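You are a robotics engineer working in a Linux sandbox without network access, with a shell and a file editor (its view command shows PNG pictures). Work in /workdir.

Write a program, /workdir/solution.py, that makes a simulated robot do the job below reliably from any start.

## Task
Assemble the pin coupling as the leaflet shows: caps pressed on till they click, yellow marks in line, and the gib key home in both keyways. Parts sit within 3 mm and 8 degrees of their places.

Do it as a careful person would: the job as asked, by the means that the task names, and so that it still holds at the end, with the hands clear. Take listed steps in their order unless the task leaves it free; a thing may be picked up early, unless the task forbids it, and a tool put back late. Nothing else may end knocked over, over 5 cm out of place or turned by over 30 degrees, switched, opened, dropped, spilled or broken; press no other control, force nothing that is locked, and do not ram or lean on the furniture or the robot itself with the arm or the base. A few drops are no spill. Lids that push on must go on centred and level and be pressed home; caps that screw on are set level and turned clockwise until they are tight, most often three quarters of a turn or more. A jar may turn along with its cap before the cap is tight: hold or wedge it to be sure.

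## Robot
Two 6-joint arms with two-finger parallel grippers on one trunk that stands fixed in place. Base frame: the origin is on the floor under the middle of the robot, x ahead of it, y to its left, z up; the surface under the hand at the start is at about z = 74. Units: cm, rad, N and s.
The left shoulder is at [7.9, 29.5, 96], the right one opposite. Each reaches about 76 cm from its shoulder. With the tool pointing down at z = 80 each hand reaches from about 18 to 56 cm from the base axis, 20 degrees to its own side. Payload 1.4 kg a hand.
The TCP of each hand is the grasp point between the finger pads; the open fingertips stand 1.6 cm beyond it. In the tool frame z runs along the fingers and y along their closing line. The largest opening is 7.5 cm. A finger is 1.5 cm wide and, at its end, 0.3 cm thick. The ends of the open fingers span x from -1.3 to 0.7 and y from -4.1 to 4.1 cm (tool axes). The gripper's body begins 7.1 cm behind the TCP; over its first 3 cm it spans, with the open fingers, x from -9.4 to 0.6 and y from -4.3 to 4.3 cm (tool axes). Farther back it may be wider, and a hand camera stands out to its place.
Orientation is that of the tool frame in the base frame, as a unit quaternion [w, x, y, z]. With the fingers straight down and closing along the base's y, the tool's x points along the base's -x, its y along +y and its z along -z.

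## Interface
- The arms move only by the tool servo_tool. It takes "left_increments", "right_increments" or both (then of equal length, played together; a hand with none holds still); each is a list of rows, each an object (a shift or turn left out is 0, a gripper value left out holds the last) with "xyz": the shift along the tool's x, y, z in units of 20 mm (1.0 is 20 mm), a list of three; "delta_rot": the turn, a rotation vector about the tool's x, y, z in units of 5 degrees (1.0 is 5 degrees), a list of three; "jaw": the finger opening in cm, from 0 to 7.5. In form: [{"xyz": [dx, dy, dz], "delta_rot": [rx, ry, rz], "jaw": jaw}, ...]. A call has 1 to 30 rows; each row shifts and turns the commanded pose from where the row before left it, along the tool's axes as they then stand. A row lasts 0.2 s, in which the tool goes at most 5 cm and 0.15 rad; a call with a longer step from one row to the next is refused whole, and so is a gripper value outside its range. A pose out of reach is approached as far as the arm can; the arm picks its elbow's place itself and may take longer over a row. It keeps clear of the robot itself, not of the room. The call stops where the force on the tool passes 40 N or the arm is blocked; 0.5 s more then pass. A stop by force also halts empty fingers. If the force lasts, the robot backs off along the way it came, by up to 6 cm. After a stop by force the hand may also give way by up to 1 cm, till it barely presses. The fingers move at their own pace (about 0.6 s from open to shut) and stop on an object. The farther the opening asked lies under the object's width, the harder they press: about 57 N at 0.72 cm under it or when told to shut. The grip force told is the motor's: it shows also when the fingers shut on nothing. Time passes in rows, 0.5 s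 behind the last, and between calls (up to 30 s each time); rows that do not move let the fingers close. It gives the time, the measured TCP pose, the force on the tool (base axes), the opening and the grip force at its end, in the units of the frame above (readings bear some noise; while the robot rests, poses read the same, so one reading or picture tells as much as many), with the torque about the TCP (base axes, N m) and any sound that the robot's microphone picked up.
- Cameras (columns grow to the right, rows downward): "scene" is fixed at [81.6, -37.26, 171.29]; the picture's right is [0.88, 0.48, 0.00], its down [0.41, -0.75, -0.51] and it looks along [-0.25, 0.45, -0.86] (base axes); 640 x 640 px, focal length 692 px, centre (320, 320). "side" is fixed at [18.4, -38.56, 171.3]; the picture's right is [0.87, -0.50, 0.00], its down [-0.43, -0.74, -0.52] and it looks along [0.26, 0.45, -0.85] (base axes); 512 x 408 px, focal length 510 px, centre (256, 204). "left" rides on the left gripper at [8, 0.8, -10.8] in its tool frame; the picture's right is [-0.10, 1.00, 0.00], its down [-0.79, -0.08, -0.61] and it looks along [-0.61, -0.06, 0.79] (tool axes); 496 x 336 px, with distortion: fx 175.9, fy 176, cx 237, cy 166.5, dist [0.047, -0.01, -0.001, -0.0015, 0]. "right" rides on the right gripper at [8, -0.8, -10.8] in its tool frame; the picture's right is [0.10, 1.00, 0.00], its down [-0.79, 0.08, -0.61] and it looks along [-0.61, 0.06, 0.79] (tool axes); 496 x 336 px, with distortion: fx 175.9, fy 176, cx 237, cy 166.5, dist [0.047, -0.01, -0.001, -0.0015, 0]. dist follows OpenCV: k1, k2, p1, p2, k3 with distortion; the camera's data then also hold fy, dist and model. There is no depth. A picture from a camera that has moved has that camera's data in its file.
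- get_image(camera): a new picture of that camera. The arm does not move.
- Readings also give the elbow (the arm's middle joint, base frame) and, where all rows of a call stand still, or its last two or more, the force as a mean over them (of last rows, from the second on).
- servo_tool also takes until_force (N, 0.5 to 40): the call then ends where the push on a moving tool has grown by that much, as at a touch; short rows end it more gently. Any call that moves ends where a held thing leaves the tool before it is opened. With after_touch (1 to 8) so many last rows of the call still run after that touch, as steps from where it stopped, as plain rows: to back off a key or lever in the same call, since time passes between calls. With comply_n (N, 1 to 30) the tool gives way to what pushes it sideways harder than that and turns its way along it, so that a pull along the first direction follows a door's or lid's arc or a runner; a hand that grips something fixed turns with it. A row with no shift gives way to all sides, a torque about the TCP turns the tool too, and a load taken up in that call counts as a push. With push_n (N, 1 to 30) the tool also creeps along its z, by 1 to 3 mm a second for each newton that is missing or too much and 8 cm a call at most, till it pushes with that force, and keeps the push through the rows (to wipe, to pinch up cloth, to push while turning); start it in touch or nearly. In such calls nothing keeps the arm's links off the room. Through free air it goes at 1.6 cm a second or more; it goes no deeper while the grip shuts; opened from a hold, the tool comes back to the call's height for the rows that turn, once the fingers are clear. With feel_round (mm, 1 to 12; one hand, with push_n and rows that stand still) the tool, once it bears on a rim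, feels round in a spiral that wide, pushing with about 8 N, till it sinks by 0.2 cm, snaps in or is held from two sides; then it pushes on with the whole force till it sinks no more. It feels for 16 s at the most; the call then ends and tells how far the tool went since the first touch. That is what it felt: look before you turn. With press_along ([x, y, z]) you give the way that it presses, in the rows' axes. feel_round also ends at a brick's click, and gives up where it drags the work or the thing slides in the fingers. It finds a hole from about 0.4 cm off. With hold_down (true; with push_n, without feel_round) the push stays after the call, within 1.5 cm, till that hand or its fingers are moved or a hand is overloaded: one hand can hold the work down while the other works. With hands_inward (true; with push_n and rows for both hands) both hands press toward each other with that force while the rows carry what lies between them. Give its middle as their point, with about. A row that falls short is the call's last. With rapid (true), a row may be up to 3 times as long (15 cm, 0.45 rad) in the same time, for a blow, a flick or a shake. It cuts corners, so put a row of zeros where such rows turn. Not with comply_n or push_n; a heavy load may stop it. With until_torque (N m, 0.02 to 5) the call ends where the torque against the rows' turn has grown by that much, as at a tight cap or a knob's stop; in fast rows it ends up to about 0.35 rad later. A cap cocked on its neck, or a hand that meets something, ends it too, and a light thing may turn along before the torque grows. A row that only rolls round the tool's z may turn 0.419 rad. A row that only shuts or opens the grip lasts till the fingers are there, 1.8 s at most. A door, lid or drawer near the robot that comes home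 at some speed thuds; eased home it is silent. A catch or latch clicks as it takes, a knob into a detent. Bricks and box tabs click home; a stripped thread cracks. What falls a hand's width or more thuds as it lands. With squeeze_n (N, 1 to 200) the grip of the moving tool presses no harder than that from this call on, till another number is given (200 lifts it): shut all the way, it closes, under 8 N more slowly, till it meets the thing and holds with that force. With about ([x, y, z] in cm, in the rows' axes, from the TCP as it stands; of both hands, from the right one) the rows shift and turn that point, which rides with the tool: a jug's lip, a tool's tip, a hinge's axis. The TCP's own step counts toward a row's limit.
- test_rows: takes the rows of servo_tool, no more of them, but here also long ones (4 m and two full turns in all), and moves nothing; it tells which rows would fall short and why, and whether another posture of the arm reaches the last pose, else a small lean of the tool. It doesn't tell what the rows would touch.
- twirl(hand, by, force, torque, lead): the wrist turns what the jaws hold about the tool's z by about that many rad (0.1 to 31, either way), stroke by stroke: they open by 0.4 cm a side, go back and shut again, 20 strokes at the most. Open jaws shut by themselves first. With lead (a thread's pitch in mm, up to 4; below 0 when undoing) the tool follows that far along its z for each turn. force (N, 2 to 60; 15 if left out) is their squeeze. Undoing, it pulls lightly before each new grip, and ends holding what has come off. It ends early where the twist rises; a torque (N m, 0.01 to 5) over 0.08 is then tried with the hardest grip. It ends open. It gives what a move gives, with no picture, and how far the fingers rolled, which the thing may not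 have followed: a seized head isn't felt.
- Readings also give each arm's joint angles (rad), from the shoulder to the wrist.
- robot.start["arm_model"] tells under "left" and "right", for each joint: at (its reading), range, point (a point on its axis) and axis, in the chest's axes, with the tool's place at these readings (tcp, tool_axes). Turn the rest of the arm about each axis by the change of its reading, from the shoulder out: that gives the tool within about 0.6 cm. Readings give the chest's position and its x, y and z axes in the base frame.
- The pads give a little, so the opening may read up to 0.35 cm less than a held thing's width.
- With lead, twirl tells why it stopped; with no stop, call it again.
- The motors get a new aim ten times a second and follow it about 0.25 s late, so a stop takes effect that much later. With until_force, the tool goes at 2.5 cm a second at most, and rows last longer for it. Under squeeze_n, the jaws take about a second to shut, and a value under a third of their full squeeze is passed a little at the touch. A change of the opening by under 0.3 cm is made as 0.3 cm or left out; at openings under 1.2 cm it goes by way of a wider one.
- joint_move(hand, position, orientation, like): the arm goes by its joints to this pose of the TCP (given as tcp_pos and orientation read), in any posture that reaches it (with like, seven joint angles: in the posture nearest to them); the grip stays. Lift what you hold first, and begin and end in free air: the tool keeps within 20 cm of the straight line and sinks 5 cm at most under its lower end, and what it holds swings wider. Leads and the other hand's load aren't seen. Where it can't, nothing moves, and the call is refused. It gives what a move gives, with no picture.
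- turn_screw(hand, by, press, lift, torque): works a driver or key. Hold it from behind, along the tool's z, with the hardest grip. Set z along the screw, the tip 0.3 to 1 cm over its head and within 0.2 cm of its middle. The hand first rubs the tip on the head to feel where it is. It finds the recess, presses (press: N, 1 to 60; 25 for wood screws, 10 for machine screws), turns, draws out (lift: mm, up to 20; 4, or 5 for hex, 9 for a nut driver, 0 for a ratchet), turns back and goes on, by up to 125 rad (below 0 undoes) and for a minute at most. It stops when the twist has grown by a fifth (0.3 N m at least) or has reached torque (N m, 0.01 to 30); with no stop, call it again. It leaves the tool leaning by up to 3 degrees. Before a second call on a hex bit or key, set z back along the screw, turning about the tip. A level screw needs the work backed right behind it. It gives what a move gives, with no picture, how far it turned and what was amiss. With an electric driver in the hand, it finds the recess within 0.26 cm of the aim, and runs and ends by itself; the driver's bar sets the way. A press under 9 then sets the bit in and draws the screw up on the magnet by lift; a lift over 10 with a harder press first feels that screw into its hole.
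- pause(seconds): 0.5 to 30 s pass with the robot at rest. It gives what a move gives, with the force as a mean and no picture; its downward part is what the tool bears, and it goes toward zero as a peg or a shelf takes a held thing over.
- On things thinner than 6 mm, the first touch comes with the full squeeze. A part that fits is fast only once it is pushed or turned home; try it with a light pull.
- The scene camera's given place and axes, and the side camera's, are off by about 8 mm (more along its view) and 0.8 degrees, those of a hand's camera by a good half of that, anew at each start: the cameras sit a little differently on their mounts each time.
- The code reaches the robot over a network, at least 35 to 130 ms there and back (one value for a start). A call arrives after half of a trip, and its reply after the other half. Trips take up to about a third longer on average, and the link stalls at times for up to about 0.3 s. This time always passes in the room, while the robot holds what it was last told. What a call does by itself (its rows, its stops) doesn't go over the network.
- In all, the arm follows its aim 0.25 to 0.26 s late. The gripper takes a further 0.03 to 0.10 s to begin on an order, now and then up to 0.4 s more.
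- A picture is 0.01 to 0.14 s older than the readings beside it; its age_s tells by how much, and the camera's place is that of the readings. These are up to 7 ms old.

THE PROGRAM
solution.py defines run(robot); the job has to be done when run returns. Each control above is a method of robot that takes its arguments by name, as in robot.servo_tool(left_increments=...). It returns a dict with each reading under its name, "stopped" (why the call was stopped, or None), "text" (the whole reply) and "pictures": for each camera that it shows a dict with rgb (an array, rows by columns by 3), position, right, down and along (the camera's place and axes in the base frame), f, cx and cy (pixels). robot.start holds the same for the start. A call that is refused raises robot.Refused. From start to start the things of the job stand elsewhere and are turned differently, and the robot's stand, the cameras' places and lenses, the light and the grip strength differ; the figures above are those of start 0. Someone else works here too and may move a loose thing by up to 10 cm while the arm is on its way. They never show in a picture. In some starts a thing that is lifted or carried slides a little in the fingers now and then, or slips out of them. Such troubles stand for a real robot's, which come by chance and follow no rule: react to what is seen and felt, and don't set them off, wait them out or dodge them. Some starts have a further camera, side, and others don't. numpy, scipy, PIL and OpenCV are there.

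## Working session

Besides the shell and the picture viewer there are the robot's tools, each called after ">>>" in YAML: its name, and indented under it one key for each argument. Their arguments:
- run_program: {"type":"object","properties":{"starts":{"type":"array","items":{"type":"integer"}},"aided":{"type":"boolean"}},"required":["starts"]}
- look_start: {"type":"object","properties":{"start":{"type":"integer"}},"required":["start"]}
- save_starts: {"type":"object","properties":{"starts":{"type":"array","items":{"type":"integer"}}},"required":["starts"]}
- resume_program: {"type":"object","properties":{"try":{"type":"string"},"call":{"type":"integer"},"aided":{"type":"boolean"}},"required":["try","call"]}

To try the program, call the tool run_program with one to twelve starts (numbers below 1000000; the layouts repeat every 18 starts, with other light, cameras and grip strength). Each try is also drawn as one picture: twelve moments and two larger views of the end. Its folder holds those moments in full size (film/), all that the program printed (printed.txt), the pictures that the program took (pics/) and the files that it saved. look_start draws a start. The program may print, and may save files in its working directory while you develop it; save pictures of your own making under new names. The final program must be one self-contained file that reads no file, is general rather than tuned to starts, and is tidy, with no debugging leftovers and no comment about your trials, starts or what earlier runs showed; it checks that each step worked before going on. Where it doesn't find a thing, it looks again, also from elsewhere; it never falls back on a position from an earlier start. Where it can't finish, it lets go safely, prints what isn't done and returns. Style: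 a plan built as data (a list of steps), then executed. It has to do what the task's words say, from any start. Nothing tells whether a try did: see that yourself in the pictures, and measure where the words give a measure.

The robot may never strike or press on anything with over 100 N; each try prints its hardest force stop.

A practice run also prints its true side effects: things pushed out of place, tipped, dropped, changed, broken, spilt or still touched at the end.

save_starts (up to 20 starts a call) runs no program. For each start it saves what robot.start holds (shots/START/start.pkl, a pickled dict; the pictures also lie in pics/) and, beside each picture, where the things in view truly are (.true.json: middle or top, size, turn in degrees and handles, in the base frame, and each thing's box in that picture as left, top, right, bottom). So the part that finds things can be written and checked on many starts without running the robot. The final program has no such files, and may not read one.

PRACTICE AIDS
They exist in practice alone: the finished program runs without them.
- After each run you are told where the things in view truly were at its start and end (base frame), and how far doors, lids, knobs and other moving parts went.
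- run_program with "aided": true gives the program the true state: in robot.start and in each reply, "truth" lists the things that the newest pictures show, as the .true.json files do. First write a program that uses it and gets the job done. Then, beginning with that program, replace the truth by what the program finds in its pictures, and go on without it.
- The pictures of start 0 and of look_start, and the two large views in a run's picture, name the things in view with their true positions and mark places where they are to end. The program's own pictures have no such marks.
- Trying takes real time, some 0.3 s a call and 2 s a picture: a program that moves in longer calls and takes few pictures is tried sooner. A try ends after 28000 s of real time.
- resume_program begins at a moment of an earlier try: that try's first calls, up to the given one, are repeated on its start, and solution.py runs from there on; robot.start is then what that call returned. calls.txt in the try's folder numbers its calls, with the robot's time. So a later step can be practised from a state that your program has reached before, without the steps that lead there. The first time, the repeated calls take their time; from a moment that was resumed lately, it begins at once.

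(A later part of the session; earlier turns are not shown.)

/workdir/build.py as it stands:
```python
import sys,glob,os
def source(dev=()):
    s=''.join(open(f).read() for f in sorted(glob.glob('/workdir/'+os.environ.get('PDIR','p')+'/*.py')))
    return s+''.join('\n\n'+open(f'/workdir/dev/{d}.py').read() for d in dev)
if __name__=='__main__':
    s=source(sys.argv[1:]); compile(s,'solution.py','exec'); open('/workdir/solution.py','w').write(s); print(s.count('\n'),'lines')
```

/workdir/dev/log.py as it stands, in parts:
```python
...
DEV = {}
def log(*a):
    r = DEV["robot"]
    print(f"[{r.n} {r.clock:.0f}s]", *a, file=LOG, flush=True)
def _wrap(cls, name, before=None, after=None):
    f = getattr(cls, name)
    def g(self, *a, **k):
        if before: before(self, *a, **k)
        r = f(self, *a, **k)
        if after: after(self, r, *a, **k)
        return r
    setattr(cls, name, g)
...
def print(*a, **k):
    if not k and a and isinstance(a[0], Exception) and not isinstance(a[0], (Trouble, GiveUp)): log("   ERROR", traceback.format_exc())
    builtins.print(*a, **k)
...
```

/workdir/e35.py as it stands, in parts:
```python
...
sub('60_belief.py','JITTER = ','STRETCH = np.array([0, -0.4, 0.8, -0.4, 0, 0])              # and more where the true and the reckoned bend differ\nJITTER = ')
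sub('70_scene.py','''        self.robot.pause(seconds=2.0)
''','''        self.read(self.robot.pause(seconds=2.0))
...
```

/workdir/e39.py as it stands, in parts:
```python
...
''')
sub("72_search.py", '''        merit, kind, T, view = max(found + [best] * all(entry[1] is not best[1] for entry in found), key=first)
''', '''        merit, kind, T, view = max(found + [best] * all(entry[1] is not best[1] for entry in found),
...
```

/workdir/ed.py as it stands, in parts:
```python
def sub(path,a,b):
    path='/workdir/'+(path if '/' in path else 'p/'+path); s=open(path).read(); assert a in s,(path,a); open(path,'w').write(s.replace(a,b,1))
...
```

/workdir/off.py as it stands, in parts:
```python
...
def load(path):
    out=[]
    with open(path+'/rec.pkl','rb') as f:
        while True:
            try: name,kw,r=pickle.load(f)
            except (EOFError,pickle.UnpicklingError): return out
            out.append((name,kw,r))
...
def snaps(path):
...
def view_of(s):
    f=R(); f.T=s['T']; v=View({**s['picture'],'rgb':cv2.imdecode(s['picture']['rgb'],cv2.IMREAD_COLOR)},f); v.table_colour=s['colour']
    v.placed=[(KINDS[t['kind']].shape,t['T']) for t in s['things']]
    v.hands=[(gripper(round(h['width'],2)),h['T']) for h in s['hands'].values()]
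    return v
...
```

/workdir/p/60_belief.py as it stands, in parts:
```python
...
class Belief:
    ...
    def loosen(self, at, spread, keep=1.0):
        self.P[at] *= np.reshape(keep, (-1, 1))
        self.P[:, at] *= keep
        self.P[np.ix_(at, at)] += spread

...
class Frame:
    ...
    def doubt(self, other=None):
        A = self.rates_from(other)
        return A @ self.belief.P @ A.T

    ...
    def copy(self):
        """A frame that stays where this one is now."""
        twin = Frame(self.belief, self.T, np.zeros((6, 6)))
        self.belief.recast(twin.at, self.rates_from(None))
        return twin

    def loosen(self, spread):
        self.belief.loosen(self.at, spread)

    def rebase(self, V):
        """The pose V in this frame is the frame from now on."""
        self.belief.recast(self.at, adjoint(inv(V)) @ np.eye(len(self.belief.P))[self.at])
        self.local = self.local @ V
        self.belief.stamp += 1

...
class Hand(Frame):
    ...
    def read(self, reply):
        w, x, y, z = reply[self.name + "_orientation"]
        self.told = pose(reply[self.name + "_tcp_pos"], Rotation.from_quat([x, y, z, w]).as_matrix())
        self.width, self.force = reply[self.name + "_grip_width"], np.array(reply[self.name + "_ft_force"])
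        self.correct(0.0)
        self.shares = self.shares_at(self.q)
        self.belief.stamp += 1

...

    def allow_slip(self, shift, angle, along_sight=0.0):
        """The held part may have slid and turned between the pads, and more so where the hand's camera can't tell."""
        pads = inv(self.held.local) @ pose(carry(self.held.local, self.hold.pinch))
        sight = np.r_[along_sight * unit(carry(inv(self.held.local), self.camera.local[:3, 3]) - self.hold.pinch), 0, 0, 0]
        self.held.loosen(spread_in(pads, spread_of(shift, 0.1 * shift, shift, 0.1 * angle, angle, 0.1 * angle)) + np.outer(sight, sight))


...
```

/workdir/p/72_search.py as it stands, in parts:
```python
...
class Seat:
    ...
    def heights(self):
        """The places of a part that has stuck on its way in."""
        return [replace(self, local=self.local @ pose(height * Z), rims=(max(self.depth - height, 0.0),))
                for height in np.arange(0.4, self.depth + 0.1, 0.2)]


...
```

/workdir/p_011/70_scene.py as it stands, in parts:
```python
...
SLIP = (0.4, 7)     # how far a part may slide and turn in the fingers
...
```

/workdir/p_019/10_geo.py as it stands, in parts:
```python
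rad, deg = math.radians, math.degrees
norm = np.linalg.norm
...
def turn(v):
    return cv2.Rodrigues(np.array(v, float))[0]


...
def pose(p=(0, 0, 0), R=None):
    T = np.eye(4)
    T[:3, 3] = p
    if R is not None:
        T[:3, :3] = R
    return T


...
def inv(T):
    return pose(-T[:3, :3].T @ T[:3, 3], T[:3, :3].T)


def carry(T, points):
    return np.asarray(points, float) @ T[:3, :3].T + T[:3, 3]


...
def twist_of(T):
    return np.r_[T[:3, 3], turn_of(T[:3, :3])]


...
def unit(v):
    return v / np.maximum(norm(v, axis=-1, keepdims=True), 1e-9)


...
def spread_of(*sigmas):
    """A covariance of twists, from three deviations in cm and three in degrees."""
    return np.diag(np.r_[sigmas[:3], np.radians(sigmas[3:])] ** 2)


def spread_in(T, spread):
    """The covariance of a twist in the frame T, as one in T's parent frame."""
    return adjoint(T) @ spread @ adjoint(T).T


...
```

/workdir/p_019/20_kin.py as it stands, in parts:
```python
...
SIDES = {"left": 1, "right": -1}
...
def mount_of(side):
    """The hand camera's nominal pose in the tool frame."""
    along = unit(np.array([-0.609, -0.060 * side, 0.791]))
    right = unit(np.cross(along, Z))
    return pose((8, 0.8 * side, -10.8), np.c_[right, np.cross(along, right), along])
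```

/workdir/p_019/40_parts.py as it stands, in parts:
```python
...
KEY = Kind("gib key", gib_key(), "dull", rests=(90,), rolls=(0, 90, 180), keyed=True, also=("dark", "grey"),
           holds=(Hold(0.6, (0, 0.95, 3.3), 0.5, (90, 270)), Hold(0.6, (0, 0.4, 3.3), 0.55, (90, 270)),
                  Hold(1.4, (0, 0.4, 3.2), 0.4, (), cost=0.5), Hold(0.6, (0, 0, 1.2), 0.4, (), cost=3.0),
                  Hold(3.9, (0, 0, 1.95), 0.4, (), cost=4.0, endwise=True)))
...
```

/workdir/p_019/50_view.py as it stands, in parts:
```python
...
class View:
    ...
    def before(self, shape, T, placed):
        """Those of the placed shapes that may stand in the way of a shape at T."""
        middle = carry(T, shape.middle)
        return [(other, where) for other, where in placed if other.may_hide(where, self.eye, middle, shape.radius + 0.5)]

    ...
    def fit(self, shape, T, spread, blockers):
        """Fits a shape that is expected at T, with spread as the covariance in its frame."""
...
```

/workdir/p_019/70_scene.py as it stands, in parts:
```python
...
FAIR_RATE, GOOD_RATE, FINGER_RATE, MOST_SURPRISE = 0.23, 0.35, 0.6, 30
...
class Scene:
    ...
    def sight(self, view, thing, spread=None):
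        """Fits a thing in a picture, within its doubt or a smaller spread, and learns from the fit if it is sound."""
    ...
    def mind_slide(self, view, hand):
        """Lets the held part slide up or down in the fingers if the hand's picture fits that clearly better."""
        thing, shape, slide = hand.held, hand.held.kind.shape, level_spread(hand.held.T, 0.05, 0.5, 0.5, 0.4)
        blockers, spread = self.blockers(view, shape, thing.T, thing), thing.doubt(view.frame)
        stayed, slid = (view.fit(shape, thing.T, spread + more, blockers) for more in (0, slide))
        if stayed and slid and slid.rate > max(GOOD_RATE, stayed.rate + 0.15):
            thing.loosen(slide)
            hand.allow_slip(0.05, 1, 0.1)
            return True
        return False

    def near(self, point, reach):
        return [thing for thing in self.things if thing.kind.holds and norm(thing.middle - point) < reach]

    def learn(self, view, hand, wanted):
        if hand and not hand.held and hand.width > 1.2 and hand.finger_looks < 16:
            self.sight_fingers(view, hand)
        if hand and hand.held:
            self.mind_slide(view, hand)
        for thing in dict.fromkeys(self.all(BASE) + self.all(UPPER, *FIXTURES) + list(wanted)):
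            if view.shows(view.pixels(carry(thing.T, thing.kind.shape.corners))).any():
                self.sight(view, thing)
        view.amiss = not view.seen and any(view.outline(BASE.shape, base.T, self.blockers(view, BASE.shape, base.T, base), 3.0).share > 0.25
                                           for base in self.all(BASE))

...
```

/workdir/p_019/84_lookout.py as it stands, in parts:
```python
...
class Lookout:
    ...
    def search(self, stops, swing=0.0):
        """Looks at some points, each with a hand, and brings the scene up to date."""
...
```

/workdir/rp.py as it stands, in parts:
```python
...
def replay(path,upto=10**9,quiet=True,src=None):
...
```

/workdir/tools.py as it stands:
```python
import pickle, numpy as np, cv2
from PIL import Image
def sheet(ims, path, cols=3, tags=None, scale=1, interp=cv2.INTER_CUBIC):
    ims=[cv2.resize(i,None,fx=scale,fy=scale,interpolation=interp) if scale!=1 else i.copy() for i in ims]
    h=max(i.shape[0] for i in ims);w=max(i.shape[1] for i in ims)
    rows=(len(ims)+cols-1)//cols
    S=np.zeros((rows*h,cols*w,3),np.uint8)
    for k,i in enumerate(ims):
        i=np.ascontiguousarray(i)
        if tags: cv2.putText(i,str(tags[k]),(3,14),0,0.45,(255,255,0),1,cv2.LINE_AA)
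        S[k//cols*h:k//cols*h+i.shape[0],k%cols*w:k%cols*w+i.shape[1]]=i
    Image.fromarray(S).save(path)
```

View /workdir/v/b.png

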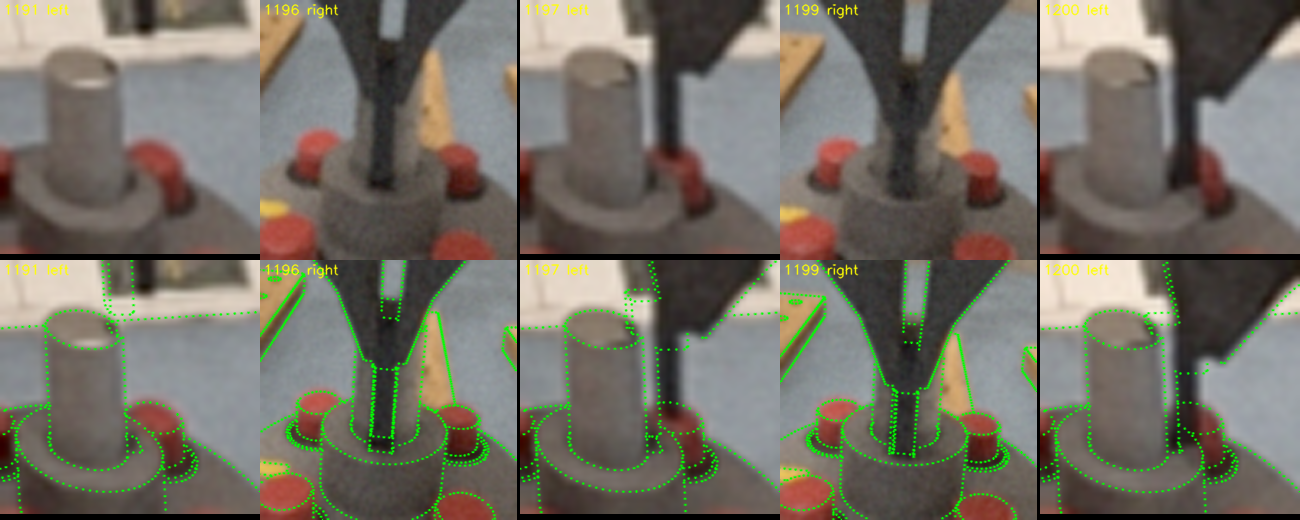

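View /workdir/v/a.png

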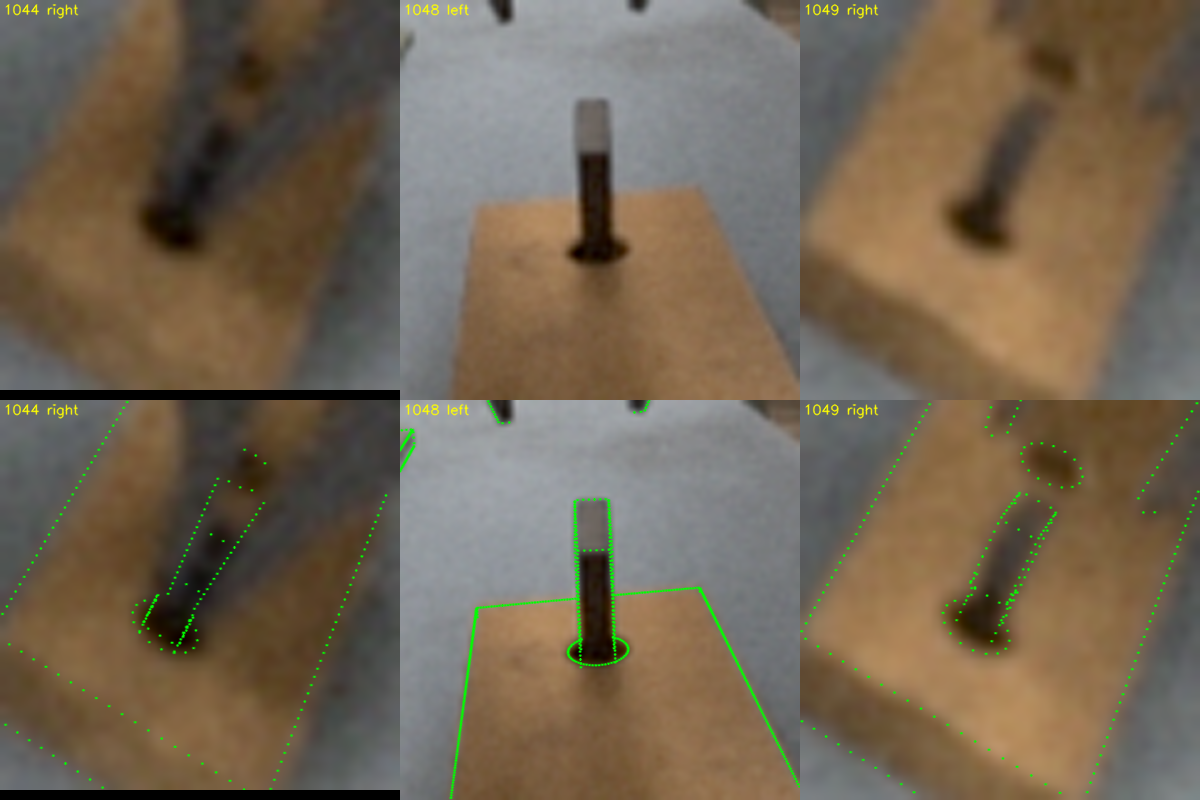

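```bash
cd /workdir && cat > t123.py <<'EOF'
"key: the insertions of each run"
import re,glob,sys
for b in sys.argv[1:]:
  for run in sorted(glob.glob('runs/'+b+'_*')):
    try: L=open(run+'/log.txt').read().split('\n')
    except: continue
    on=False; out=[]
    for i,l in enumerate(L):
        if 'STEP gib' in l: on=True
        if not on: continue
        if 'PUT' in l: out.append('|'+('rack' if 'rack' in l else 'hub' if 'upper' in l else 'table'))
        if 'insert ->' in l:
            o=[x for x in L[i-4:i] if 'obs off' in x][-1]; v=[float(x) for x in re.search(r'off \[(.*?)\]',o).group(1).split()]
            out.append(('T' if 'True' in l.split('->')[1][:6] else 'F@%s:%d'%(l.split()[0][1:],v[2])))
        if 'judge' in l and 'lean' in l: out.append('j'+l.split('lean')[1].strip()+'/h'+re.search(r'at \[(.*?)\]',l).group(1).split()[2][:3])
        if 'TROUBLE' in l: out.append('!')
    print(run[5:],' '.join(out))
EOF
python3 t123.py 016 017 019 | cut -c1-200; sed -n 1,248p p/76_grips.py | grep -n "def " 
```

```text
016_start108 |rack T j18/h0.3 |rack T j17/h0.5 |hub T j0/h0.4
016_start109 |rack T j19/h0.4 |hub T j1/h-0.
016_start110 |rack T j18/h0.2 j17/h0.6 |hub F@857:59 T j0/h0.2
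016_start111 |hub F@1088:-11 F@1106:-12 F@1124:-12 ! |rack T j17/h0.5 |hub T j1/h0. j1/h0. j1/h0. !
016_start112 |rack F@828:17 T j18/h0.3 |hub T j0/h-0.
016_start113 |table T |table T |rack T j14/h0.7 |hub T j0/h0.2
016_start114 |rack T j16/h1. |rack T j18/h0.4 j18/h0.7 |hub T j1/h-0.
016_start115 |rack T j17/h0.3 |hub T j0/h0.3
016_start116 |hub T j0/h18. j0/h0.
016_start118 
016_start120 |rack T j16/h0.2 j17/h0.8 |hub T j0/h0.3
016_start123 ! |rack T j0/h6. |hub F@852:26 F@878:24 T j0/h0.2
017_start124 |hub F@758:24 T j0/h0.2
017_start125 |hub T j1/h0.3
017_start126 |rack T j18/h0.7 |hub T j0/h0.0
017_start127 |rack T j18/h0.8 |hub T j0/h0.2
017_start128 |hub T j0/h0.5
017_start129 
017_start130 |hub T j0/h0.1
017_start131 |hub F@712:27 T j0/h-0.
017_start132 |rack T j18/h0.9 |hub T j0/h0.8
017_start133 |hub T j0/h0.0
017_start134 |hub T j0/h0.0
017_start135 !
019_start136 |rack F@954:12 T j0/h6. |hub F@1006:24 F@1035:24 T j0/h-0.
019_start137 |rack T j0/h6. |hub F@1091:28 F@1117:28 F@1150:27 ! |rack T j18/h0.3 |hub F@1207:22 F@1228:22 F@1255:22 ! |rack F@1270:13 T j15/h1.3 j15/h1.0 |hub T j0/h0.7
019_start138 
019_start139 |rack T j18/h0.6 |hub T j1/h-0.
019_start140 |hub F@775:25 T j0/h18. j0/h0.
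019_start141 |rack T j0/h4. |hub F@829:23 F@855:23 F@876:23 ! |rack T j16/h0.5 j16/h0.3 |hub F@940:24 T j0/h0.1
019_start142 |hub T j0/h0.4
019_start143 |hub F@887:25 T j0/h-0.
019_start144 |rack T j19/h0.5 |rack T j18/h0.6 |hub T j1/h0.4
019_start145 
019_start146 |hub T j0/h0. j0/h0. j0/h-0.
019_start147 |hub F@789:25 T j0/h0.1
31:    def tool(self, P):
43:def pad_point(tilt, rise):
53:def pinching(point, heading, tilt, rise):
58:def fingertips(T):
63:def variants_of(kind):
67:def is_sound(kind, grip, play=0.0):
69:    def gap(more, along=0.0):
75:def upright_grips(kind):
81:def lying_grips(kind, P, care):
97:def hover_of(hand, T, height):
104:def awkwardness(hand, T, depth, least):
118:    def __init__(self, scene, thing, care=1.0):
122:    def stance(self, hand, grip, P, variants, depth):
146:    def picks(self, P, depth, variants=None):
155:    def put(self, hand, grip, seat, short=0.0):
163:    def leg(self, picks, seat, limit=math.inf):
175:    def free_spots(self):
186:    def stands(self, anyhow=False):
193:    def on_table(self, tilts, spots, rolls=None):
197:    def beds(self):
202:    def by_stand(self, picks, seat, best):
213:    def to_seat(self, picks, seat):
218:    def to_stand(self, picks):
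225:    def to_bed(self, picks, seat):
234:    def to_open_ground(self, picks):
240:    def route(self, seat):
```

```bash
cd /workdir && cat dev/snap.py | head -40; cat > t124.py <<'EOF'
"wide fits of the held key in the watcher's pictures"
from off import *
for run in sys.argv[1:]:
    out=[]
    for s in snaps('runs/'+run):
        keys=[t for t in s['things'] if t['kind']=='gib key' and t['state']=='held']
        if not keys or s['camera'] not in SIDES: continue
        K=keys[0]['T']; holder=min(s['hands'],key=lambda n:norm(s['hands'][n]['T'][:3,3]-K[:3,3]))
        if holder==s['camera'] or K[2,3]<80 or not keys[0]['wanted']: continue
        v=view_of(s); H=s['hands'][holder]['T']; eye=(H@mount_of(SIDES[holder]))[:3,3]
        pinch=np.array([0,.6,3.3]); sight=np.r_[0.4*unit(carry(inv(K),eye)-pinch),0,0,0]
        base=spread_of(.06,.06,.06,1,.5,.5); wide=base+np.outer(sight,sight)+spread_in(pose(pinch),spread_of(0,.1,.1,5,0,0))
        bl=v.before(KEY.shape,K,[x for x in v.placed if x[0] is not KEY.shape]+v.hands)
        st=v.fit(KEY.shape,K,base,bl); fs=[]
        for a in (0,-14,14):
            T=K@pose(pinch)@pose(R=turn(rad(a)*X))@pose(-pinch); f=v.fit(KEY.shape,T,wide,bl)
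            if f: fs.append(f)
        if not fs or not st: continue
        f=max(fs,key=lambda f:f.rate); d=twist_of(inv(K)@f.T)
        out.append(f"{s['n']}:{st.rate:.2f}>{f.rate:.2f}({10*d[1]:.0f},{10*d[2]:.0f},{deg(d[3]):.0f})"+('*' if f.rate>max(.45,st.rate+.2) else ''))
    print(run,' '.join(out),flush=True)
EOF
python3 -W ignore t124.py 019_start137 019_start141 019_start136 019_start139 019_start142 019_start143 019_start144 019_start146 019_start147 019_start140 2>&1 | cut -c1-1100
```

```text
if "OFFLINE" not in globals():
    _look, _snaps = Scene.look, open("meta.pkl", "wb")
    def _hook(S, camera, *wanted, **k):
        before = {id(t): t.T.copy() for t in S.things}
        v = _look(S, camera, *wanted, **k)
        pickle.dump(dict(n=DEV["robot"].n, camera=camera, T=v.frame.T.copy(), colour=v.table_colour,
            things=[dict(kind=t.kind.name, T=t.T.copy(), before=before.get(id(t)), state=t.state, wanted=t in wanted, id=id(t), merit=t.merit, doubt=t.doubt(v.frame) if t in wanted or not t.kind.holds else None,
                         fit=(v.shown(v.seen[t]), v.seen[t].rate, v.seen[t].surprise) if t in v.seen else None) for t in S.things],
            hands={n: dict(T=h.T.copy(), q=h.q.copy(), true_q=h.true_q.copy(), width=h.width, play=h.play.copy(), errors=h.errors.copy(), held=h.held and id(h.held), force=h.force) for n, h in S.hands.items()}), _snaps)
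        _snaps.flush()
        return v
    Scene.look = _hook
019_start137 1070:0.21>0.63(-1,-3,11)* 1073:0.20>0.64(3,-1,21)* 1076:0.30>0.63(3,-2,20)* 1079:0.05>0.31(4,-1,21) 1082:0.01>0.22(3,-2,20) 1085:-0.04>0.26(3,-2,20) 1088:-0.05>0.32(4,-2,21) 1091:-0.02>0.36(4,-1,20) 1095:0.29>0.66(3,-1,20)* 1098:0.31>0.65(3,-1,19)* 1101:0.27>0.65(2,-1,18)* 1104:0.09>0.41(3,-1,18) 1107:0.10>0.32(-17,2,-15) 1110:-0.02>0.29(3,-1,18) 1113:0.04>0.30(3,-1,19) 1117:0.09>0.39(3,-1,18) 1122:0.35>0.72(5,-0,18)* 1125:0.30>0.76(5,0,18)* 1128:0.42>0.70(5,0,18)* 1131:0.38>0.70(5,0,18)* 1134:0.24>0.56(6,0,18)* 1137:0.03>0.47(6,0,17)* 1140:0.12>0.46(6,0,17)* 1143:0.13>0.40(5,-0,17) 1146:0.16>0.51(11,1,25)* 1150:0.17>0.50(11,1,24)* 1185:0.48>0.63(4,1,-7) 1188:0.47>0.67(7,4,-2)* 1191:0.40>0.73(7,4,-1)* 1194:0.21>0.84(7,4,-1)* 1197:0.18>0.75(6,4,-1)* 1200:0.05>0.82(4,2,-5)* 1203:0.17>0.85(6,3,-3)* 1207:-0.29>0.02(1,-1,3) 1212:0.56>0.60(2,-0,6) 1215:0.37>0.71(7,4,-1)* 1218:0.27>0.77(7,4,-2)* 1221:0.14>0.80(5,2,-6)* 1224:0.15>0.82(6,3,-2)* 1228:0.17>0.82(8,3,1)* 1233:0.55>0.59(1,-0,7) 1236:0.39>0.63(7,4,-7)* 1239:0.22>0.83(7,3,-5)* 1242:0.22>0.83(7,3,-5)* 1245:0.27>0.74(7,3,
019_start141 811:0.38>0.79(5,1,14)* 814:0.45>0.75(5,1,14)* 817:0.24>0.72(5,1,15)* 820:0.41>0.85(6,1,14)* 823:0.16>0.69(5,1,14)* 826:0.43>0.84(6,2,15)* 829:0.15>0.52(7,2,14)* 833:0.43>0.81(6,2,15)* 836:0.42>0.80(6,2,14)* 839:0.45>0.74(7,1,15)* 842:0.42>0.74(7,1,15)* 845:0.38>0.70(7,1,15)* 848:0.12>0.68(7,2,15)* 851:0.28>0.67(5,2,13)* 855:0.26>0.65(7,2,15)* 860:0.42>0.92(6,1,15)* 863:0.40>0.81(6,1,15)* 866:0.41>0.84(6,1,14)* 869:0.44>0.75(7,2,14)* 872:0.24>0.57(7,1,14)* 876:0.24>0.62(7,1,14)* 922:0.87>0.87(0,0,0) 925:0.90>0.92(0,1,-0) 928:0.85>0.86(-0,1,-0) 931:0.86>0.87(-0,1,-1) 934:0.84>0.86(0,1,0) 937:0.78>0.79(-1,2,-1) 940:0.72>0.68(-0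,0,0) 944:0.90>0.90(0,0,0) 947:0.92>0.92(0,0,0) 950:0.75>0.76(-0,0,-0) 953:0.76>0.77(-0,0,-1) 956:0.73>0.73(-0,0,-0) 959:0.50>0.51(-0,1,-0) 962:0.23>0.08(12,2,21)
019_start136 991:0.40>0.75(2,-0,13)* 994:0.27>0.77(3,-0,13)* 997:0.33>0.74(3,0,14)* 1000:0.27>0.70(3,-0,14)* 1003:0.46>0.43(-1,0,4) 1006:0.23>0.55(5,0,14)* 1010:0.34>0.85(5,0,14)* 1013:0.36>0.83(6,1,14)* 1016:0.33>0.85(5,1,14)* 1019:0.25>0.74(5,1,14)* 1022:0.37>0.50(0,0,3) 1025:0.30>0.54(-10,2,-14)* 1028:0.38>0.56(7,1,12) 1031:0.23>0.46(7,1,12)* 1035:0.55>0.79(6,1,12)* 1040:0.47>0.91(4,0,11)* 1043:0.49>0.85(3,0,10)* 1046:0.52>0.75(2,-0,9)* 1049:0.70>0.61(3,1,7) 1052:0.67>0.78(3,-0,8) 1055:0.69>0.80(3,-0,7) 1058:0.57>0.72(3,0,6)
019_start139 739:0.81>0.81(0,0,0) 742:0.82>0.83(-0,0,-1) 745:0.68>0.67(-3,1,-5)
019_start142 738:0.75>0.76(-0,0,-0) 741:0.79>0.78(0,0,0) 744:0.84>0.84(-0,-1,-0) 747:0.84>0.85(0,-0,0) 750:0.70>0.74(-0,0,-0) 753:0.35>0.47(2,-1,9)
019_start143 872:0.86>0.88(-1,1,-3) 875:0.73>0.79(1,1,-0) 878:0.76>0.82(-1,1,-3) 881:0.70>0.74(1,0,3) 884:0.54>0.56(0,1,-0) 887:0.51>0.78(1,-4,3)* 891:0.79>0.78(0,1,2) 894:0.75>0.79(-0,1,-2) 897:0.62>0.66(-0,0,-2) 900:0.51>0.80(0,-4,3)*
019_start144 796:0.75>0.80(-0,1,-1) 799:0.81>0.81(-0,0,-1) 802:0.77>0.78(-0,0,-1) 805:0.86>0.86(-0,0,1) 808:0.74>0.73(-1,1,-1)
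019_start146 691:0.85>0.85(-1,0,-3) 694:0.83>0.82(0,1,-0) 697:0.74>0.78(1,-1,2) 700:0.72>0.73(0,-1,0) 703:0.66>0.75(-1,0,-4) 706:0.55>0.63(-1,0,-2)
019_start147 774:0.70>0.74(0,1,-3) 777:0.80>0.81(-0,1,-3) 780:0.78>0.78(0,1,-0) 783:0.63>0.65(-0,2,-2) 786:0.59>0.66(-0,1,-2) 789:0.59>0.60(-0,1,-0) 793:0.75>0.78(-0,1,-3) 796:0.79>0.79(-1,1,-3) 799:0.60>0.66(-0,1,-3) 802:0.58>0.67(7,1,11) 805:0.54>0.57(-1,1,-2)
019_start140 763:0.64>0.65(1,0,2) 766:0.59>0.65(1,1,1) 769:0.50>0.62(1,0,3) 772:0.60>0.69(-3,2,-11) 775:0.48>0.47(-0,0,-1) 779:0.60>0.65(1,-0,3) 782:0.62>0.65(1,-0,2) 785:0.63>0.70(-4,2,-9) 788:0.49>0.64(-5,3,-12)
```

```bash
cd /workdir && sed -n 1,120p p/60_belief.py; cat dev/log.py | grep -n "wrap\|mind" | head -40
```

```text
# ---------------------------------------------------------------- what is known, and how well

class Belief:
    """The joint covariance of the errors of all frames."""

    def __init__(self):
        self.P, self.members, self.stamp = np.zeros((0, 0)), [], 0

    def add(self, member, spread):
        member.at = len(self.P) + np.arange(len(spread))
        self.P = block_diag(self.P, spread)
        self.members.append(member)

    def drop(self, member):
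        self.members.remove(member)
        self.P = np.delete(np.delete(self.P, member.at, 0), member.at, 1)
        for other in self.members:
            if other.at[0] > member.at[0]:
                other.at = other.at - len(member.at)

    def loosen(self, at, spread, keep=1.0):
        self.P[at] *= np.reshape(keep, (-1, 1))
        self.P[:, at] *= keep
        self.P[np.ix_(at, at)] += spread

    def recast(self, at, A):
        """These errors are A times all the errors from now on."""
        self.P[at] = A @ self.P
        self.P[:, at] = self.P @ A.T

    def absorb(self, A, H, g):
        """Learns that H A errors = g, where H is the information."""
        PA = self.P @ A.T
        gain = PA @ np.linalg.inv(np.eye(len(H)) + H @ A @ PA)
        self.P -= gain @ H @ PA.T
        self.P = (self.P + self.P.T) / 2
        errors = gain @ g
        for member in self.members:
            member.correct(errors[member.at])
        self.stamp += 1


class Frame:
    """A pose in a parent frame, or in the base frame if there is none."""

    def __init__(self, belief, local, spread, parent=None):
        self.belief, self.local, self.parent, self.stamp = belief, local, parent, None
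        belief.add(self, spread)

    @property
    def T(self):
        if self.stamp != self.belief.stamp:
            self.world, self.stamp = self.locate(), self.belief.stamp
        return self.world

    def locate(self):
        return self.parent.T @ self.local if self.parent else self.local

    def correct(self, errors):
        self.local = self.local @ twist(errors)

    def rates(self):
        """The twist in the base frame that each error gives this frame."""
        J = self.parent.rates() if self.parent else np.zeros((6, len(self.belief.P)))
        J[:, self.at] += adjoint(self.T)
        return J

    def rates_from(self, other):
        """The same in its own frame, as seen from another."""
        return adjoint(inv(self.T)) @ (self.rates() - (other.rates() if other else 0))

    def doubt(self, other=None):
        A = self.rates_from(other)
        return A @ self.belief.P @ A.T

    def attach(self, parent):
        """From now on it moves with that parent."""
        self.belief.recast(self.at, self.rates_from(parent))
        self.local, self.parent = inv(parent.T) @ self.T if parent else self.T, parent

    def copy(self):
        """A frame that stays where this one is now."""
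        twin = Frame(self.belief, self.T, np.zeros((6, 6)))
        self.belief.recast(twin.at, self.rates_from(None))
        return twin

    def loosen(self, spread):
        self.belief.loosen(self.at, spread)

    def rebase(self, V):
        """The pose V in this frame is the frame from now on."""
        self.belief.recast(self.at, adjoint(inv(V)) @ np.eye(len(self.belief.P))[self.at])
        self.local = self.local @ V
        self.belief.stamp += 1

    def reset(self, local, spread, parent=None):
        """Forgets what was known of it."""
        self.belief.loosen(self.at, spread, 0.0)
        self.local, self.parent = local, parent
        self.belief.stamp += 1


class Thing(Frame):
    def __init__(self, belief, kind, local, spread, parent=None):
        super().__init__(belief, local, spread, parent)
        self.kind, self.state, self.merit = kind, "loose" if kind.holds else "fixed", 0.0
        self.turn_known = kind is not SHAFT
        self.checked = False     # whether it is sure how it rests
        self.depth = 0.0         # how far it has to be lifted to come free

    @property
    def middle(self):
        return carry(self.T, self.kind.shape.middle)

    @property
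    def is_sure(self):
        return self.merit >= (FAIR_MERIT if self.checked or not self.kind.holds else SURE_MERIT)

6:def _wrap(cls, name, before=None, after=None):
15:def _st(T): return f"tilt {deg(tilt_of(T)):.0f} head {deg(wrap(azimuth(T[:3, 1]) - math.pi / 2)):.0f}"
16:_wrap(Worker, "grasp", before=lambda s, t, st: log("PICK", t.kind.name, t.T[:3, 3], "lying" * (not is_upright(t.T)), st.hand.name, _st(st.tool(t.T)), "open", round(st.opening, 2), "cost", round(st.cost, 1)),
18:_wrap(Worker, "put", before=lambda s, h, seat: log("PUT", h.held.kind.name, seat.T[:3, 3], seat.rims, seat.parent and seat.parent.kind.name))
19:_wrap(Worker, "judge", after=lambda s, r, se, t, p: log(" judge", round(r, 2), [round(float(Search(s.scene, [v], t).worth()[0]), 2) for v in se], "at", offset(t, p) * 10, "lean", round(deg(angle_between(t.T[:3, 2], Z)))))
20:_wrap(Worker, "insert", after=lambda s, r, h, *a, **k: log(" insert ->", r, k))
21:_wrap(Worker, "press_again", before=lambda s, t, seat: log("AGAIN", t.kind.name, offset(t, seat) * 10))
22:_wrap(Lookout, "confirm", after=lambda s, v, h, t, *a: log("  confirm", t.T[:3, 3], "rate/sur", t in v.seen and (round(float(v.seen[t].rate), 2), round(float(v.seen[t].surprise), 1)), "sig", _sig(t, h)))
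23:_wrap(Lookout, "find_keyway", after=lambda s, r, t: log(" KEYWAY", round(deg(azimuth(t.T[:3, 1])), 1), "base", round(deg(azimuth(s.scene.all(BASE)[0].T[:3, 1])), 1)))
28:_wrap(Worker, "observe", after=_obs)
34:_wrap(Motion, "call", after=_call)
35:_wrap(Lookout, "watch", after=lambda s, r, h, T, *a: log("  watch from", s.motion.other(h).camera.T[:3, 3] - T[:3, 3], h.name, _st(T)))
37:_wrap(Lookout, "search", after=_things)
41:_wrap(Search, "explain", after=_found)
42:_wrap(Scene, "forget", before=lambda s, t: log("   forget", t.kind.name, t.T[:3, 3]))
43:_wrap(Scene, "mind_slide", after=lambda s, r, v, h: r and log("   SLIP", h.held.kind.name, "own" * (v.frame is h.camera)))
```

```bash
cd /workdir && cat > e41.py <<'EOF'
from ed import *
sub("60_belief.py", '''    def allow_slip(self, shift, angle, along_sight=0.0):
        """The held part may have slid and turned between the pads, and more so where the hand's camera can't tell."""
''', '''    def slip(self, shift, angle, along_sight=0.0):
        """The spread of the held part if it slides and turns between the pads, and more so where the hand's camera can't tell."""
''')
sub("60_belief.py", '''        self.held.loosen(spread_in(pads, spread_of(shift, 0.1 * shift, shift, 0.1 * angle, angle, 0.1 * angle)) + np.outer(sight, sight))
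''', '''        return spread_in(pads, spread_of(shift, 0.1 * shift, shift, 0.1 * angle, angle, 0.1 * angle)) + np.outer(sight, sight)

    def allow_slip(self, *sizes):
        self.held.loosen(self.slip(*sizes))
''')
sub("70_scene.py", '''            hand.allow_slip(0.05, 1, 0.1)
            return True
        return False
''', '''            hand.allow_slip(0.05, 1, 0.1)

    def mind_turn(self, view, hand):
        """Shifts and turns the held key between the pads if a picture from its side fits that clearly better."""
        key, pads, slip = hand.held, pose(hand.hold.pinch), hand.slip(0.1, 5, 0.4)
        blockers, spread = self.blockers(view, KEY.shape, key.T, key), key.doubt(view.frame)
        stayed = view.fit(KEY.shape, key.T, spread, blockers)
        fits = [view.fit(KEY.shape, key.T @ pads @ pose(R=turn(angle * key.local[1, :3])) @ inv(pads), spread + slip, blockers)
                for angle in np.radians([0, -14, 14])]
        rate, T = max([(fit.rate, fit.T) for fit in fits if fit], key=first, default=(0.0, None))
        if stayed and rate > max(FINGER_RATE, stayed.rate + 0.2):
            key.rebase(inv(key.T) @ T)
            key.loosen(slip / 4)
''')
sub("70_scene.py", '''.any():
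                self.sight(view, thing)
''', '''.any():
                if thing.kind is KEY and thing.state == "held" and thing.parent is not hand:
                    self.mind_turn(view, thing.parent)
                self.sight(view, thing)
''')
sub("72_search.py", '''        """The places of a part that has stuck on its way in."""
''', '''        """The places of a part that has stuck on its way in, as it can't where it has room to lean."""
''')
sub("72_search.py", '''for height in np.arange(0.4, self.depth + 0.1, 0.2)]''', '''for height in np.arange(0.4, self.depth + 0.1, 0.2) if not self.lean]''')
sub("dev/log.py", '''_wrap(Scene, "mind_slide", after=lambda s, r, v, h: r and log("   SLIP", h.held.kind.name, "own" * (v.frame is h.camera)))''',
 '''_wrap(Scene, "mind_turn", before=lambda s, v, h: DEV.update(was=h.held.local.copy()), after=lambda s, r, v, h: norm(DEV["was"] - h.held.local) > 1e-6 and log("   TURNED", twist_of(inv(DEV["was"]) @ h.held.local) * (10, 10, 10, 57, 57, 57)))''')
EOF
python3 e41.py; sed -n 1,14p dev/log.py; grep -n "DEV" dev/*.py | head -5; grep -n "allow_slip(.*=" p/*.py
python3 -W ignore lg.py runs/019_start138 385 460 'STEP|PICK|PUT|TROUBLE|insert|obs|STOP|picked' | cut -c1-150 | uniq | head -50
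```

```text
LOG = open("log.txt", "a") if "OFFLINE" not in globals() else sys.stdout
DEV = {}
def log(*a):
    r = DEV["robot"]
    print(f"[{r.n} {r.clock:.0f}s]", *a, file=LOG, flush=True)
def _wrap(cls, name, before=None, after=None):
    f = getattr(cls, name)
    def g(self, *a, **k):
        if before: before(self, *a, **k)
        r = f(self, *a, **k)
        if after: after(self, r, *a, **k)
        return r
    setattr(cls, name, g)
def _sig(t, o): return np.sqrt(np.diag(t.doubt(o)))[:3] * 10
dev/lay.py:6:    rng = np.random.default_rng(int(abs(S.robot.start["left_tcp_pos"][0]) * 1000) + len(S.things) + DEV["robot"].n)
dev/log.py:2:DEV = {}
dev/log.py:4:    r = DEV["robot"]
dev/log.py:30:    r = DEV["robot"].last
dev/log.py:32:    new = {k: v for k, v in r.items() if k not in DEV["robot"].start and k != "stopped" and "allow" not in k and "mean" not in k and "so far" not in k}
[386 obs off [1.77 -1.58 35.24] lean 0.6 low:0.78/2 pin:0.60/3 was:0.44/0 | low:0.67/2 pin:0.35/1 was:0.46/1
[389 obs off [-1.67 0.19 31.22] lean 0.3 low:0.79/2 pin:0.51/3 was:0.45/1 | low:0.64/2 pin:0.33/0 was:0.34/1
[392 obs off [1.12 -1.56 31.5] lean 0.2 low:0.77/2 pin:0.62/2 was:0.45/1 | low:0.64/2 pin:0.32/0
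[393 STOP {uf: 8.0} row 7 (left hand): force F [6.4 -6.1 2.5]
[395 obs off [0.2 0.36 22.59] lean 0.2 low:0.79/1 pin:0.42/1 was:0.57/0 | low:0.63/2 pin:0.39/0 was:0.25/0
[396 STOP {uf: 13.0} row 5 (left hand): force F [4.4 -4.5 4.5]
[398 obs off [0.16 0.14 22.78] lean 0.8 low:0.79/1 pin:0.44/2 was:0.56/0 | low:0.64/2 pin:0.37/0
[399 STOP {'push_n': 12.0, 'feel_round': 3} None F [3.7 -6.8 12.5]{'the left tool went since the first touch': [0.01, 0.03, -0.01]}
[402 obs off [-1.47 4.72 23.21] lean 1.5 low:0.78/0 pin:0.28/1 was:0.62/0 | low:0.65/2 pin:0.36/1 was:0.28/1
[402 insert -> False {'feel': True}
[408 obs off [0.33 2.58 37.69] lean 0.3 low:0.66/1 was:0.53/1 | low:0.64/0 pin:0.48/1 was:0.38/0
[411 obs off [0.45 -0.43 32.79] lean 0.1 low:0.68/1 was:0.52/1 | low:0.62/1 pin:0.30/0
[412 STOP {uf: 8.0} row 8 (left hand): force F [1.7 -0.5 0.4]
[414 obs off [0.67 -1.19 20.78] lean 0.3 low:0.68/0 pin:0.24/1 was:0.54/1 | low:0.63/0 was:0.25/0
[415 STOP {uf: 13.0} row 6 (left hand): force F [-1.4 1. -1.3]
[417 obs off [0.61 -0.95 20.99] lean 0.7 low:0.68/0 was:0.50/1 | low:0.62/0 was:0.33/0
[418 STOP {'push_n': 12.0, 'feel_round': 3} None F [-1.7 1.7 7.6]{'the left tool went since the first touch': [0.05, 0.01, 0.0]}
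[421 obs off [0.96 -0.85 21.09] lean 1.1 low:0.65/1 was:0.50/1 | low:0.64/1 was:0.25/0
[421 insert -> False {'feel': True}
[423 TROUBLE the washer doesn't go in
[423 PUT washer [50.09 41.04 76.06] (0.5,) washer rack
[427 obs off [1.62 1.15 20.12] lean 1.6 was:0.94/8 was:0.66/1 | was:0.94/5 was:0.53/10
[430 obs off [0.58 0.23 12.45] lean 0.6 was:0.93/4 was:0.57/0 | was:0.93/3 was:0.57/0
[431 STOP {uf: 8.0} row 8 (left hand): force F [0.3 -0.9 1.1]
[433 obs off [-0.53 -0.29 0.05] lean 0.6 was:0.89/4 was:0.68/0 | was:0.91/6
[433 insert -> True {'feel': False}
[437 obs off [-0.11 -0.1 -0.23] lean 0.0 was:0.94/2 was:0.63/1 | was:0.91/2 was:0.29/0
[437 PICK washer [50.11 41.04 76.02] left tilt 25 head 10 open 3.6 cost 0.4
[446 picked w 2.06 grip err mm/deg [0.32 0. 0.99 -0. -0.35 0.23]
[448 PUT washer [48.82 2.09 79.69] (2.7,) pin
[453 obs off [-3.26 -4.76 38.22] lean 0.8 low:0.75/2 pin:0.49/1 was:0.43/0 | low:0.63/3 pin:0.24/0
[456 obs off [0.33 0.92 33.86] lean 0.8 low:0.76/4 pin:0.54/3 was:0.47/0 | low:0.67/0 pin:0.29/0
[459 obs off [1.1 0.51 32.56] lean 0.6 low:0.76/3 pin:0.60/2 was:0.45/0 | low:0.66/0
```

```bash
cd /workdir && cat dev/goon.py dev/rec.py | head -70; tail -12 dev/log.py; ls runs/019_start141 | grep -i key; cat t10.py | head -30
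```

```text
_carry2, _failed = carry_out, []
def carry_out(worker, step, done):
    if step.on not in done or step.kind in _failed: return
    try: _carry2(worker, step, done)
    except Exception as e:
        if type(e).__name__ == "End": raise
        log("FAILED", step.name, traceback.format_exc() if not isinstance(e, GiveUp) else e); _failed.append(step.kind)
        worker.stand_down()
import pickle, time, traceback, sys
np.set_printoptions(precision=2, suppress=True, linewidth=200)
class Recorder:
    def __init__(s, robot):
        s.robot, s.Refused, s.start, s.f = robot, robot.Refused, robot.start, open("rec.pkl", "wb")
        s.n, s.clock = 0, 0
        s.put("start", {}, robot.start)
    def put(s, name, kw, r):
        r = dict(r)
        s.clock = r.get("clock", s.clock)
        if r.get("pictures"):
            r["pictures"] = {c: {**p, "rgb": cv2.imencode(".png", p["rgb"], [cv2.IMWRITE_PNG_COMPRESSION, 1])[1]} for c, p in r["pictures"].items()}
        pickle.dump((name, kw, r), s.f); s.f.flush()
    def __getattr__(s, name):
        def call(**kw):
            s.n += 1
            try:
                r = getattr(s.robot, name)(**kw)
            except s.Refused as e:
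                s.put(name, kw, {"refused": str(e)}); raise
            s.put(name, kw, r); s.last = r
            return r
        return call
    DEV["robot"] = robot = Recorder(robot) if "OFFLINE" not in globals() else robot
    try:
        if "STATE" in globals():
            import base64, io, zlib
            worker, done = load_state(io.BytesIO(zlib.decompress(base64.b64decode(STATE))))
            try:
                for step in PLAN: carry_out(worker, step, done)
            finally: worker.stand_down()
        else: _run(robot)
    except Exception as e:
        if type(e).__name__ == "End": raise
        log(traceback.format_exc()); print("EXC", repr(e))
state_764_gibkey.pkl
"blind dry run: planning and travel only"
exec(open('/workdir/t9.py').read().split("if __name__")[0])
import traceback,pickle
OFFLINE=True
V='-v' in sys.argv
class Dummy:
    amiss=False
    class seen_t(dict):
        def __contains__(s,k): return True
        def __missing__(s,k): return Fit(k.T,k.T,0,0,1,0,False,None)
    def __init__(s): s.seen=Dummy.seen_t(); s.eye=np.zeros(3)
def dry(i):
    S=scene_of(i); rob=Fake(S.robot.start); S.robot=rob; rob.n=0; rob.clock=0; rob.pics=0
    st=rob.servo_tool; W=Worker.__new__(Worker); W.scene=S; W.motion=Motion(rob,S); W.lookout=Lookout(S,W.motion); rob.least=9
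    def servo(**kw):
        n=[k for k in SIDES if k+'_increments' in kw][0]; h=S.hands[n]; assert 0<len(kw[n+'_increments'])<=30
        r=st(**kw); rob.n+=1; rob.clock=r['clock']; r['text']=''; r['stopped']=None; rob.last=r
        if r[n+'_grip_width']==0: r[n+'_grip_width']=rob.r[n+'_grip_width']=rob.hold.width
        if 'push_n' in kw: r['heard']='snap'
        rob.least=min(rob.least,balls_gap(S.hands['left'].balls(),S.hands['right'].balls()))
        return r
    rob.servo_tool=servo
    def look(*a,**k): rob.pics+=1; return Dummy()
    S.look=look; Search.worth=lambda s:(2,1); Search.joint_merit=lambda *a,**k:0; Lookout.survey=lambda s,swing=0:None
    def grasp(t,stance): rob.hold=stance.grip.hold; Worker.grasp(W,t,stance)
    W.grasp=grasp
    def lower(hand,T,force,**k): return Motion.lower(W.motion,hand,shifted(T,Z) if hand.held else T,force,**k)
    W.motion.lower=lower
    W.lookout.find_keyway=lambda t:len(list(islice(W.lookout.circle(t,carry(t.T,(0,0,5.5))),3)))==3 or print('few views')
    DEV['robot']=rob
```

```bash
cd /workdir && cat > t125.py <<'EOF'
"t125 RUN STATEFILE upto: go on from a saved state with the present code on the recorded replies"
import sys,rp,io,pickle,traceback
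from off import np,source
run,state,upto=sys.argv[1],sys.argv[2],int(sys.argv[3]); n0=int(state.split('_')[1])
ns=rp.replay('runs/'+run,upto,quiet=False,src=source(['rec','log']))
rob=ns['ROBOT']; ns['DEV']['robot']=rob
while rob.n<n0: pickle.load(rob.f); rob.n+=1
worker,done=ns['load_state'](open('runs/'+run+'/'+state,'rb'))
class Stop(BaseException): pass
nx=rob.next
def next_(w,k):
    try: return nx(w,k)
    except rp.End: raise Stop()
rob.next=next_
try:
    for step in ns['PLAN']: ns['carry_out'](worker,step,done)
except Stop: print('ended',rob.n)
EOF
sed -n 44,70p dev/log.py; time python3 -W ignore t125.py 019_start141 state_764_gibkey.pkl 830 2>&1 | cut -c1-170 | tail -32
```

```text
import builtins
def print(*a, **k):
    if not k and a and isinstance(a[0], Exception) and not isinstance(a[0], (Trouble, GiveUp)): log("   ERROR", traceback.format_exc())
    builtins.print(*a, **k)
_init = Trouble.__init__
Trouble.__init__ = lambda s, *a: (_init(s, *a), log("   TROUBLE", *a))[0]
if "STEPS" in globals(): PLAN = PLAN[:STEPS]
_SHARED = {f"{k.name}{i}": x for k in FIXTURES + PARTS + (LEAFLET,) for i, x in enumerate((k, *k.holds))}
_SHARED.update({c.__name__: c for c in (Worker, Scene, Motion, Lookout, Belief, Frame, Thing, Hand, Seat)})
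def save_state(worker, done, path):
    p = pickle.Pickler(open(path, "wb")); ids = {id(v): k for k, v in _SHARED.items()}; ids[id(DEV["robot"])] = "robot"
    p.persistent_id = lambda o: ids.get(id(o)); p.dump((worker, done))
def load_state(f):
    p = pickle.Unpickler(f); p.persistent_load = lambda k: DEV["robot"] if k == "robot" else _SHARED[k]
    return p.load()
_carry = carry_out
def carry_out(worker, step, done):
    if step.name in done: return
    log("STEP", step.name)
    try:
        if "OFFLINE" not in globals(): save_state(worker, done, f"state_{DEV['robot'].n}_{step.name.replace(' ', '')}.pkl")
    except Exception as e: log("NOSTATE", repr(e))
    _carry(worker, step, done)
_run = run
def run(robot):
    DEV["robot"] = robot = Recorder(robot) if "OFFLINE" not in globals() else robot
    try:
[764 0s] STEP gib key
[764 0s] PICK gib key [68.4  18.2  74.48]  left tilt 40 head -13 open 3.56 cost 3.6
[766 774s]   confirm [68.51 17.92 74.45] rate/sur (0.87, 2.5) sig [1.   1.42 0.71]
[768 775s]   confirm [68.6  17.94 74.43] rate/sur (0.86, 1.5) sig [0.83 1.   0.55]
[775 780s]  picked w 0.48 grip err mm/deg [-0.   -0.73  0.34 -0.03 -0.   -0.  ]
[777 782s] PUT gib key [38.36 18.34 74.63] (1.4,) pin rack
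[779 792s]   watch from [-21.39 -12.48  22.53] left tilt 39 head -90
[781 792s]   obs off [-1.24  5.43 26.8 ] lean 1.6 yaw -0.1 sig [0.09 0.46 0.27] low:0.66/3 pin:0.89/5 gib:0.99/2 | low:0.68/2 pin:0.86/1 gib:0.58/8
[784 793s]   obs off [ 0.57  0.39 24.39] lean 0.4 yaw -0.2 sig [0.08 0.39 0.23] low:0.67/2 pin:0.89/4 gib:0.98/1 | low:0.69/0 pin:0.84/8 gib:0.56/1
[787 794s]   obs off [ 0.38  0.04 19.5 ] lean 0.7 yaw -0.3 sig [0.08 0.36 0.22] low:0.65/2 pin:0.88/3 gib:0.99/1 | low:0.70/0 pin:0.84/4 gib:0.62/1
[788 797s]    STOP {'until_force': 8.0} stopped in row 10 (left hand): force F [ 2.3  0.4 -0.2] [] {'stopped in row 10 (left hand)': "the force on the tool changed by as 
[790 797s]   obs off [-0.46 -0.27  0.34] lean 0.3 yaw -0.3 sig [0.1  0.83 0.35] low:0.68/2 pin:0.89/11 gib:0.78/2 | low:0.69/1 pin:0.81/8
[790 797s]  insert -> True {'feel': False}
[795 801s]   obs off [-0.87 -2.64  0.99] lean 17.8 yaw -2.3 sig [0.23 0.77 0.33] low:0.61/1 pin:0.89/2 gib:0.96/1 | low:0.69/0 pin:0.85/6 gib:0.48/1
[795 801s]  judge 1.27 [1.26, 1.31] at [0.83 2.65 0.99] lean 18
[795 801s] PICK gib key [38.26 18.06 74.73]  right tilt 33 head 87 open 2.0 cost 1.0
[798 811s]   confirm [38.28 18.07 74.76] rate/sur (0.7, 2.9) sig [0.22 1.11 0.26]
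[800 812s]   confirm [38.28 18.04 74.77] rate/sur (0.64, 2.4) sig [0.22 0.92 0.2 ]
DIVERGED at 806 servo_tool  get_image
ended 806
real	0m4.079s
user	0m4.228s
sys	0m0.144s
```

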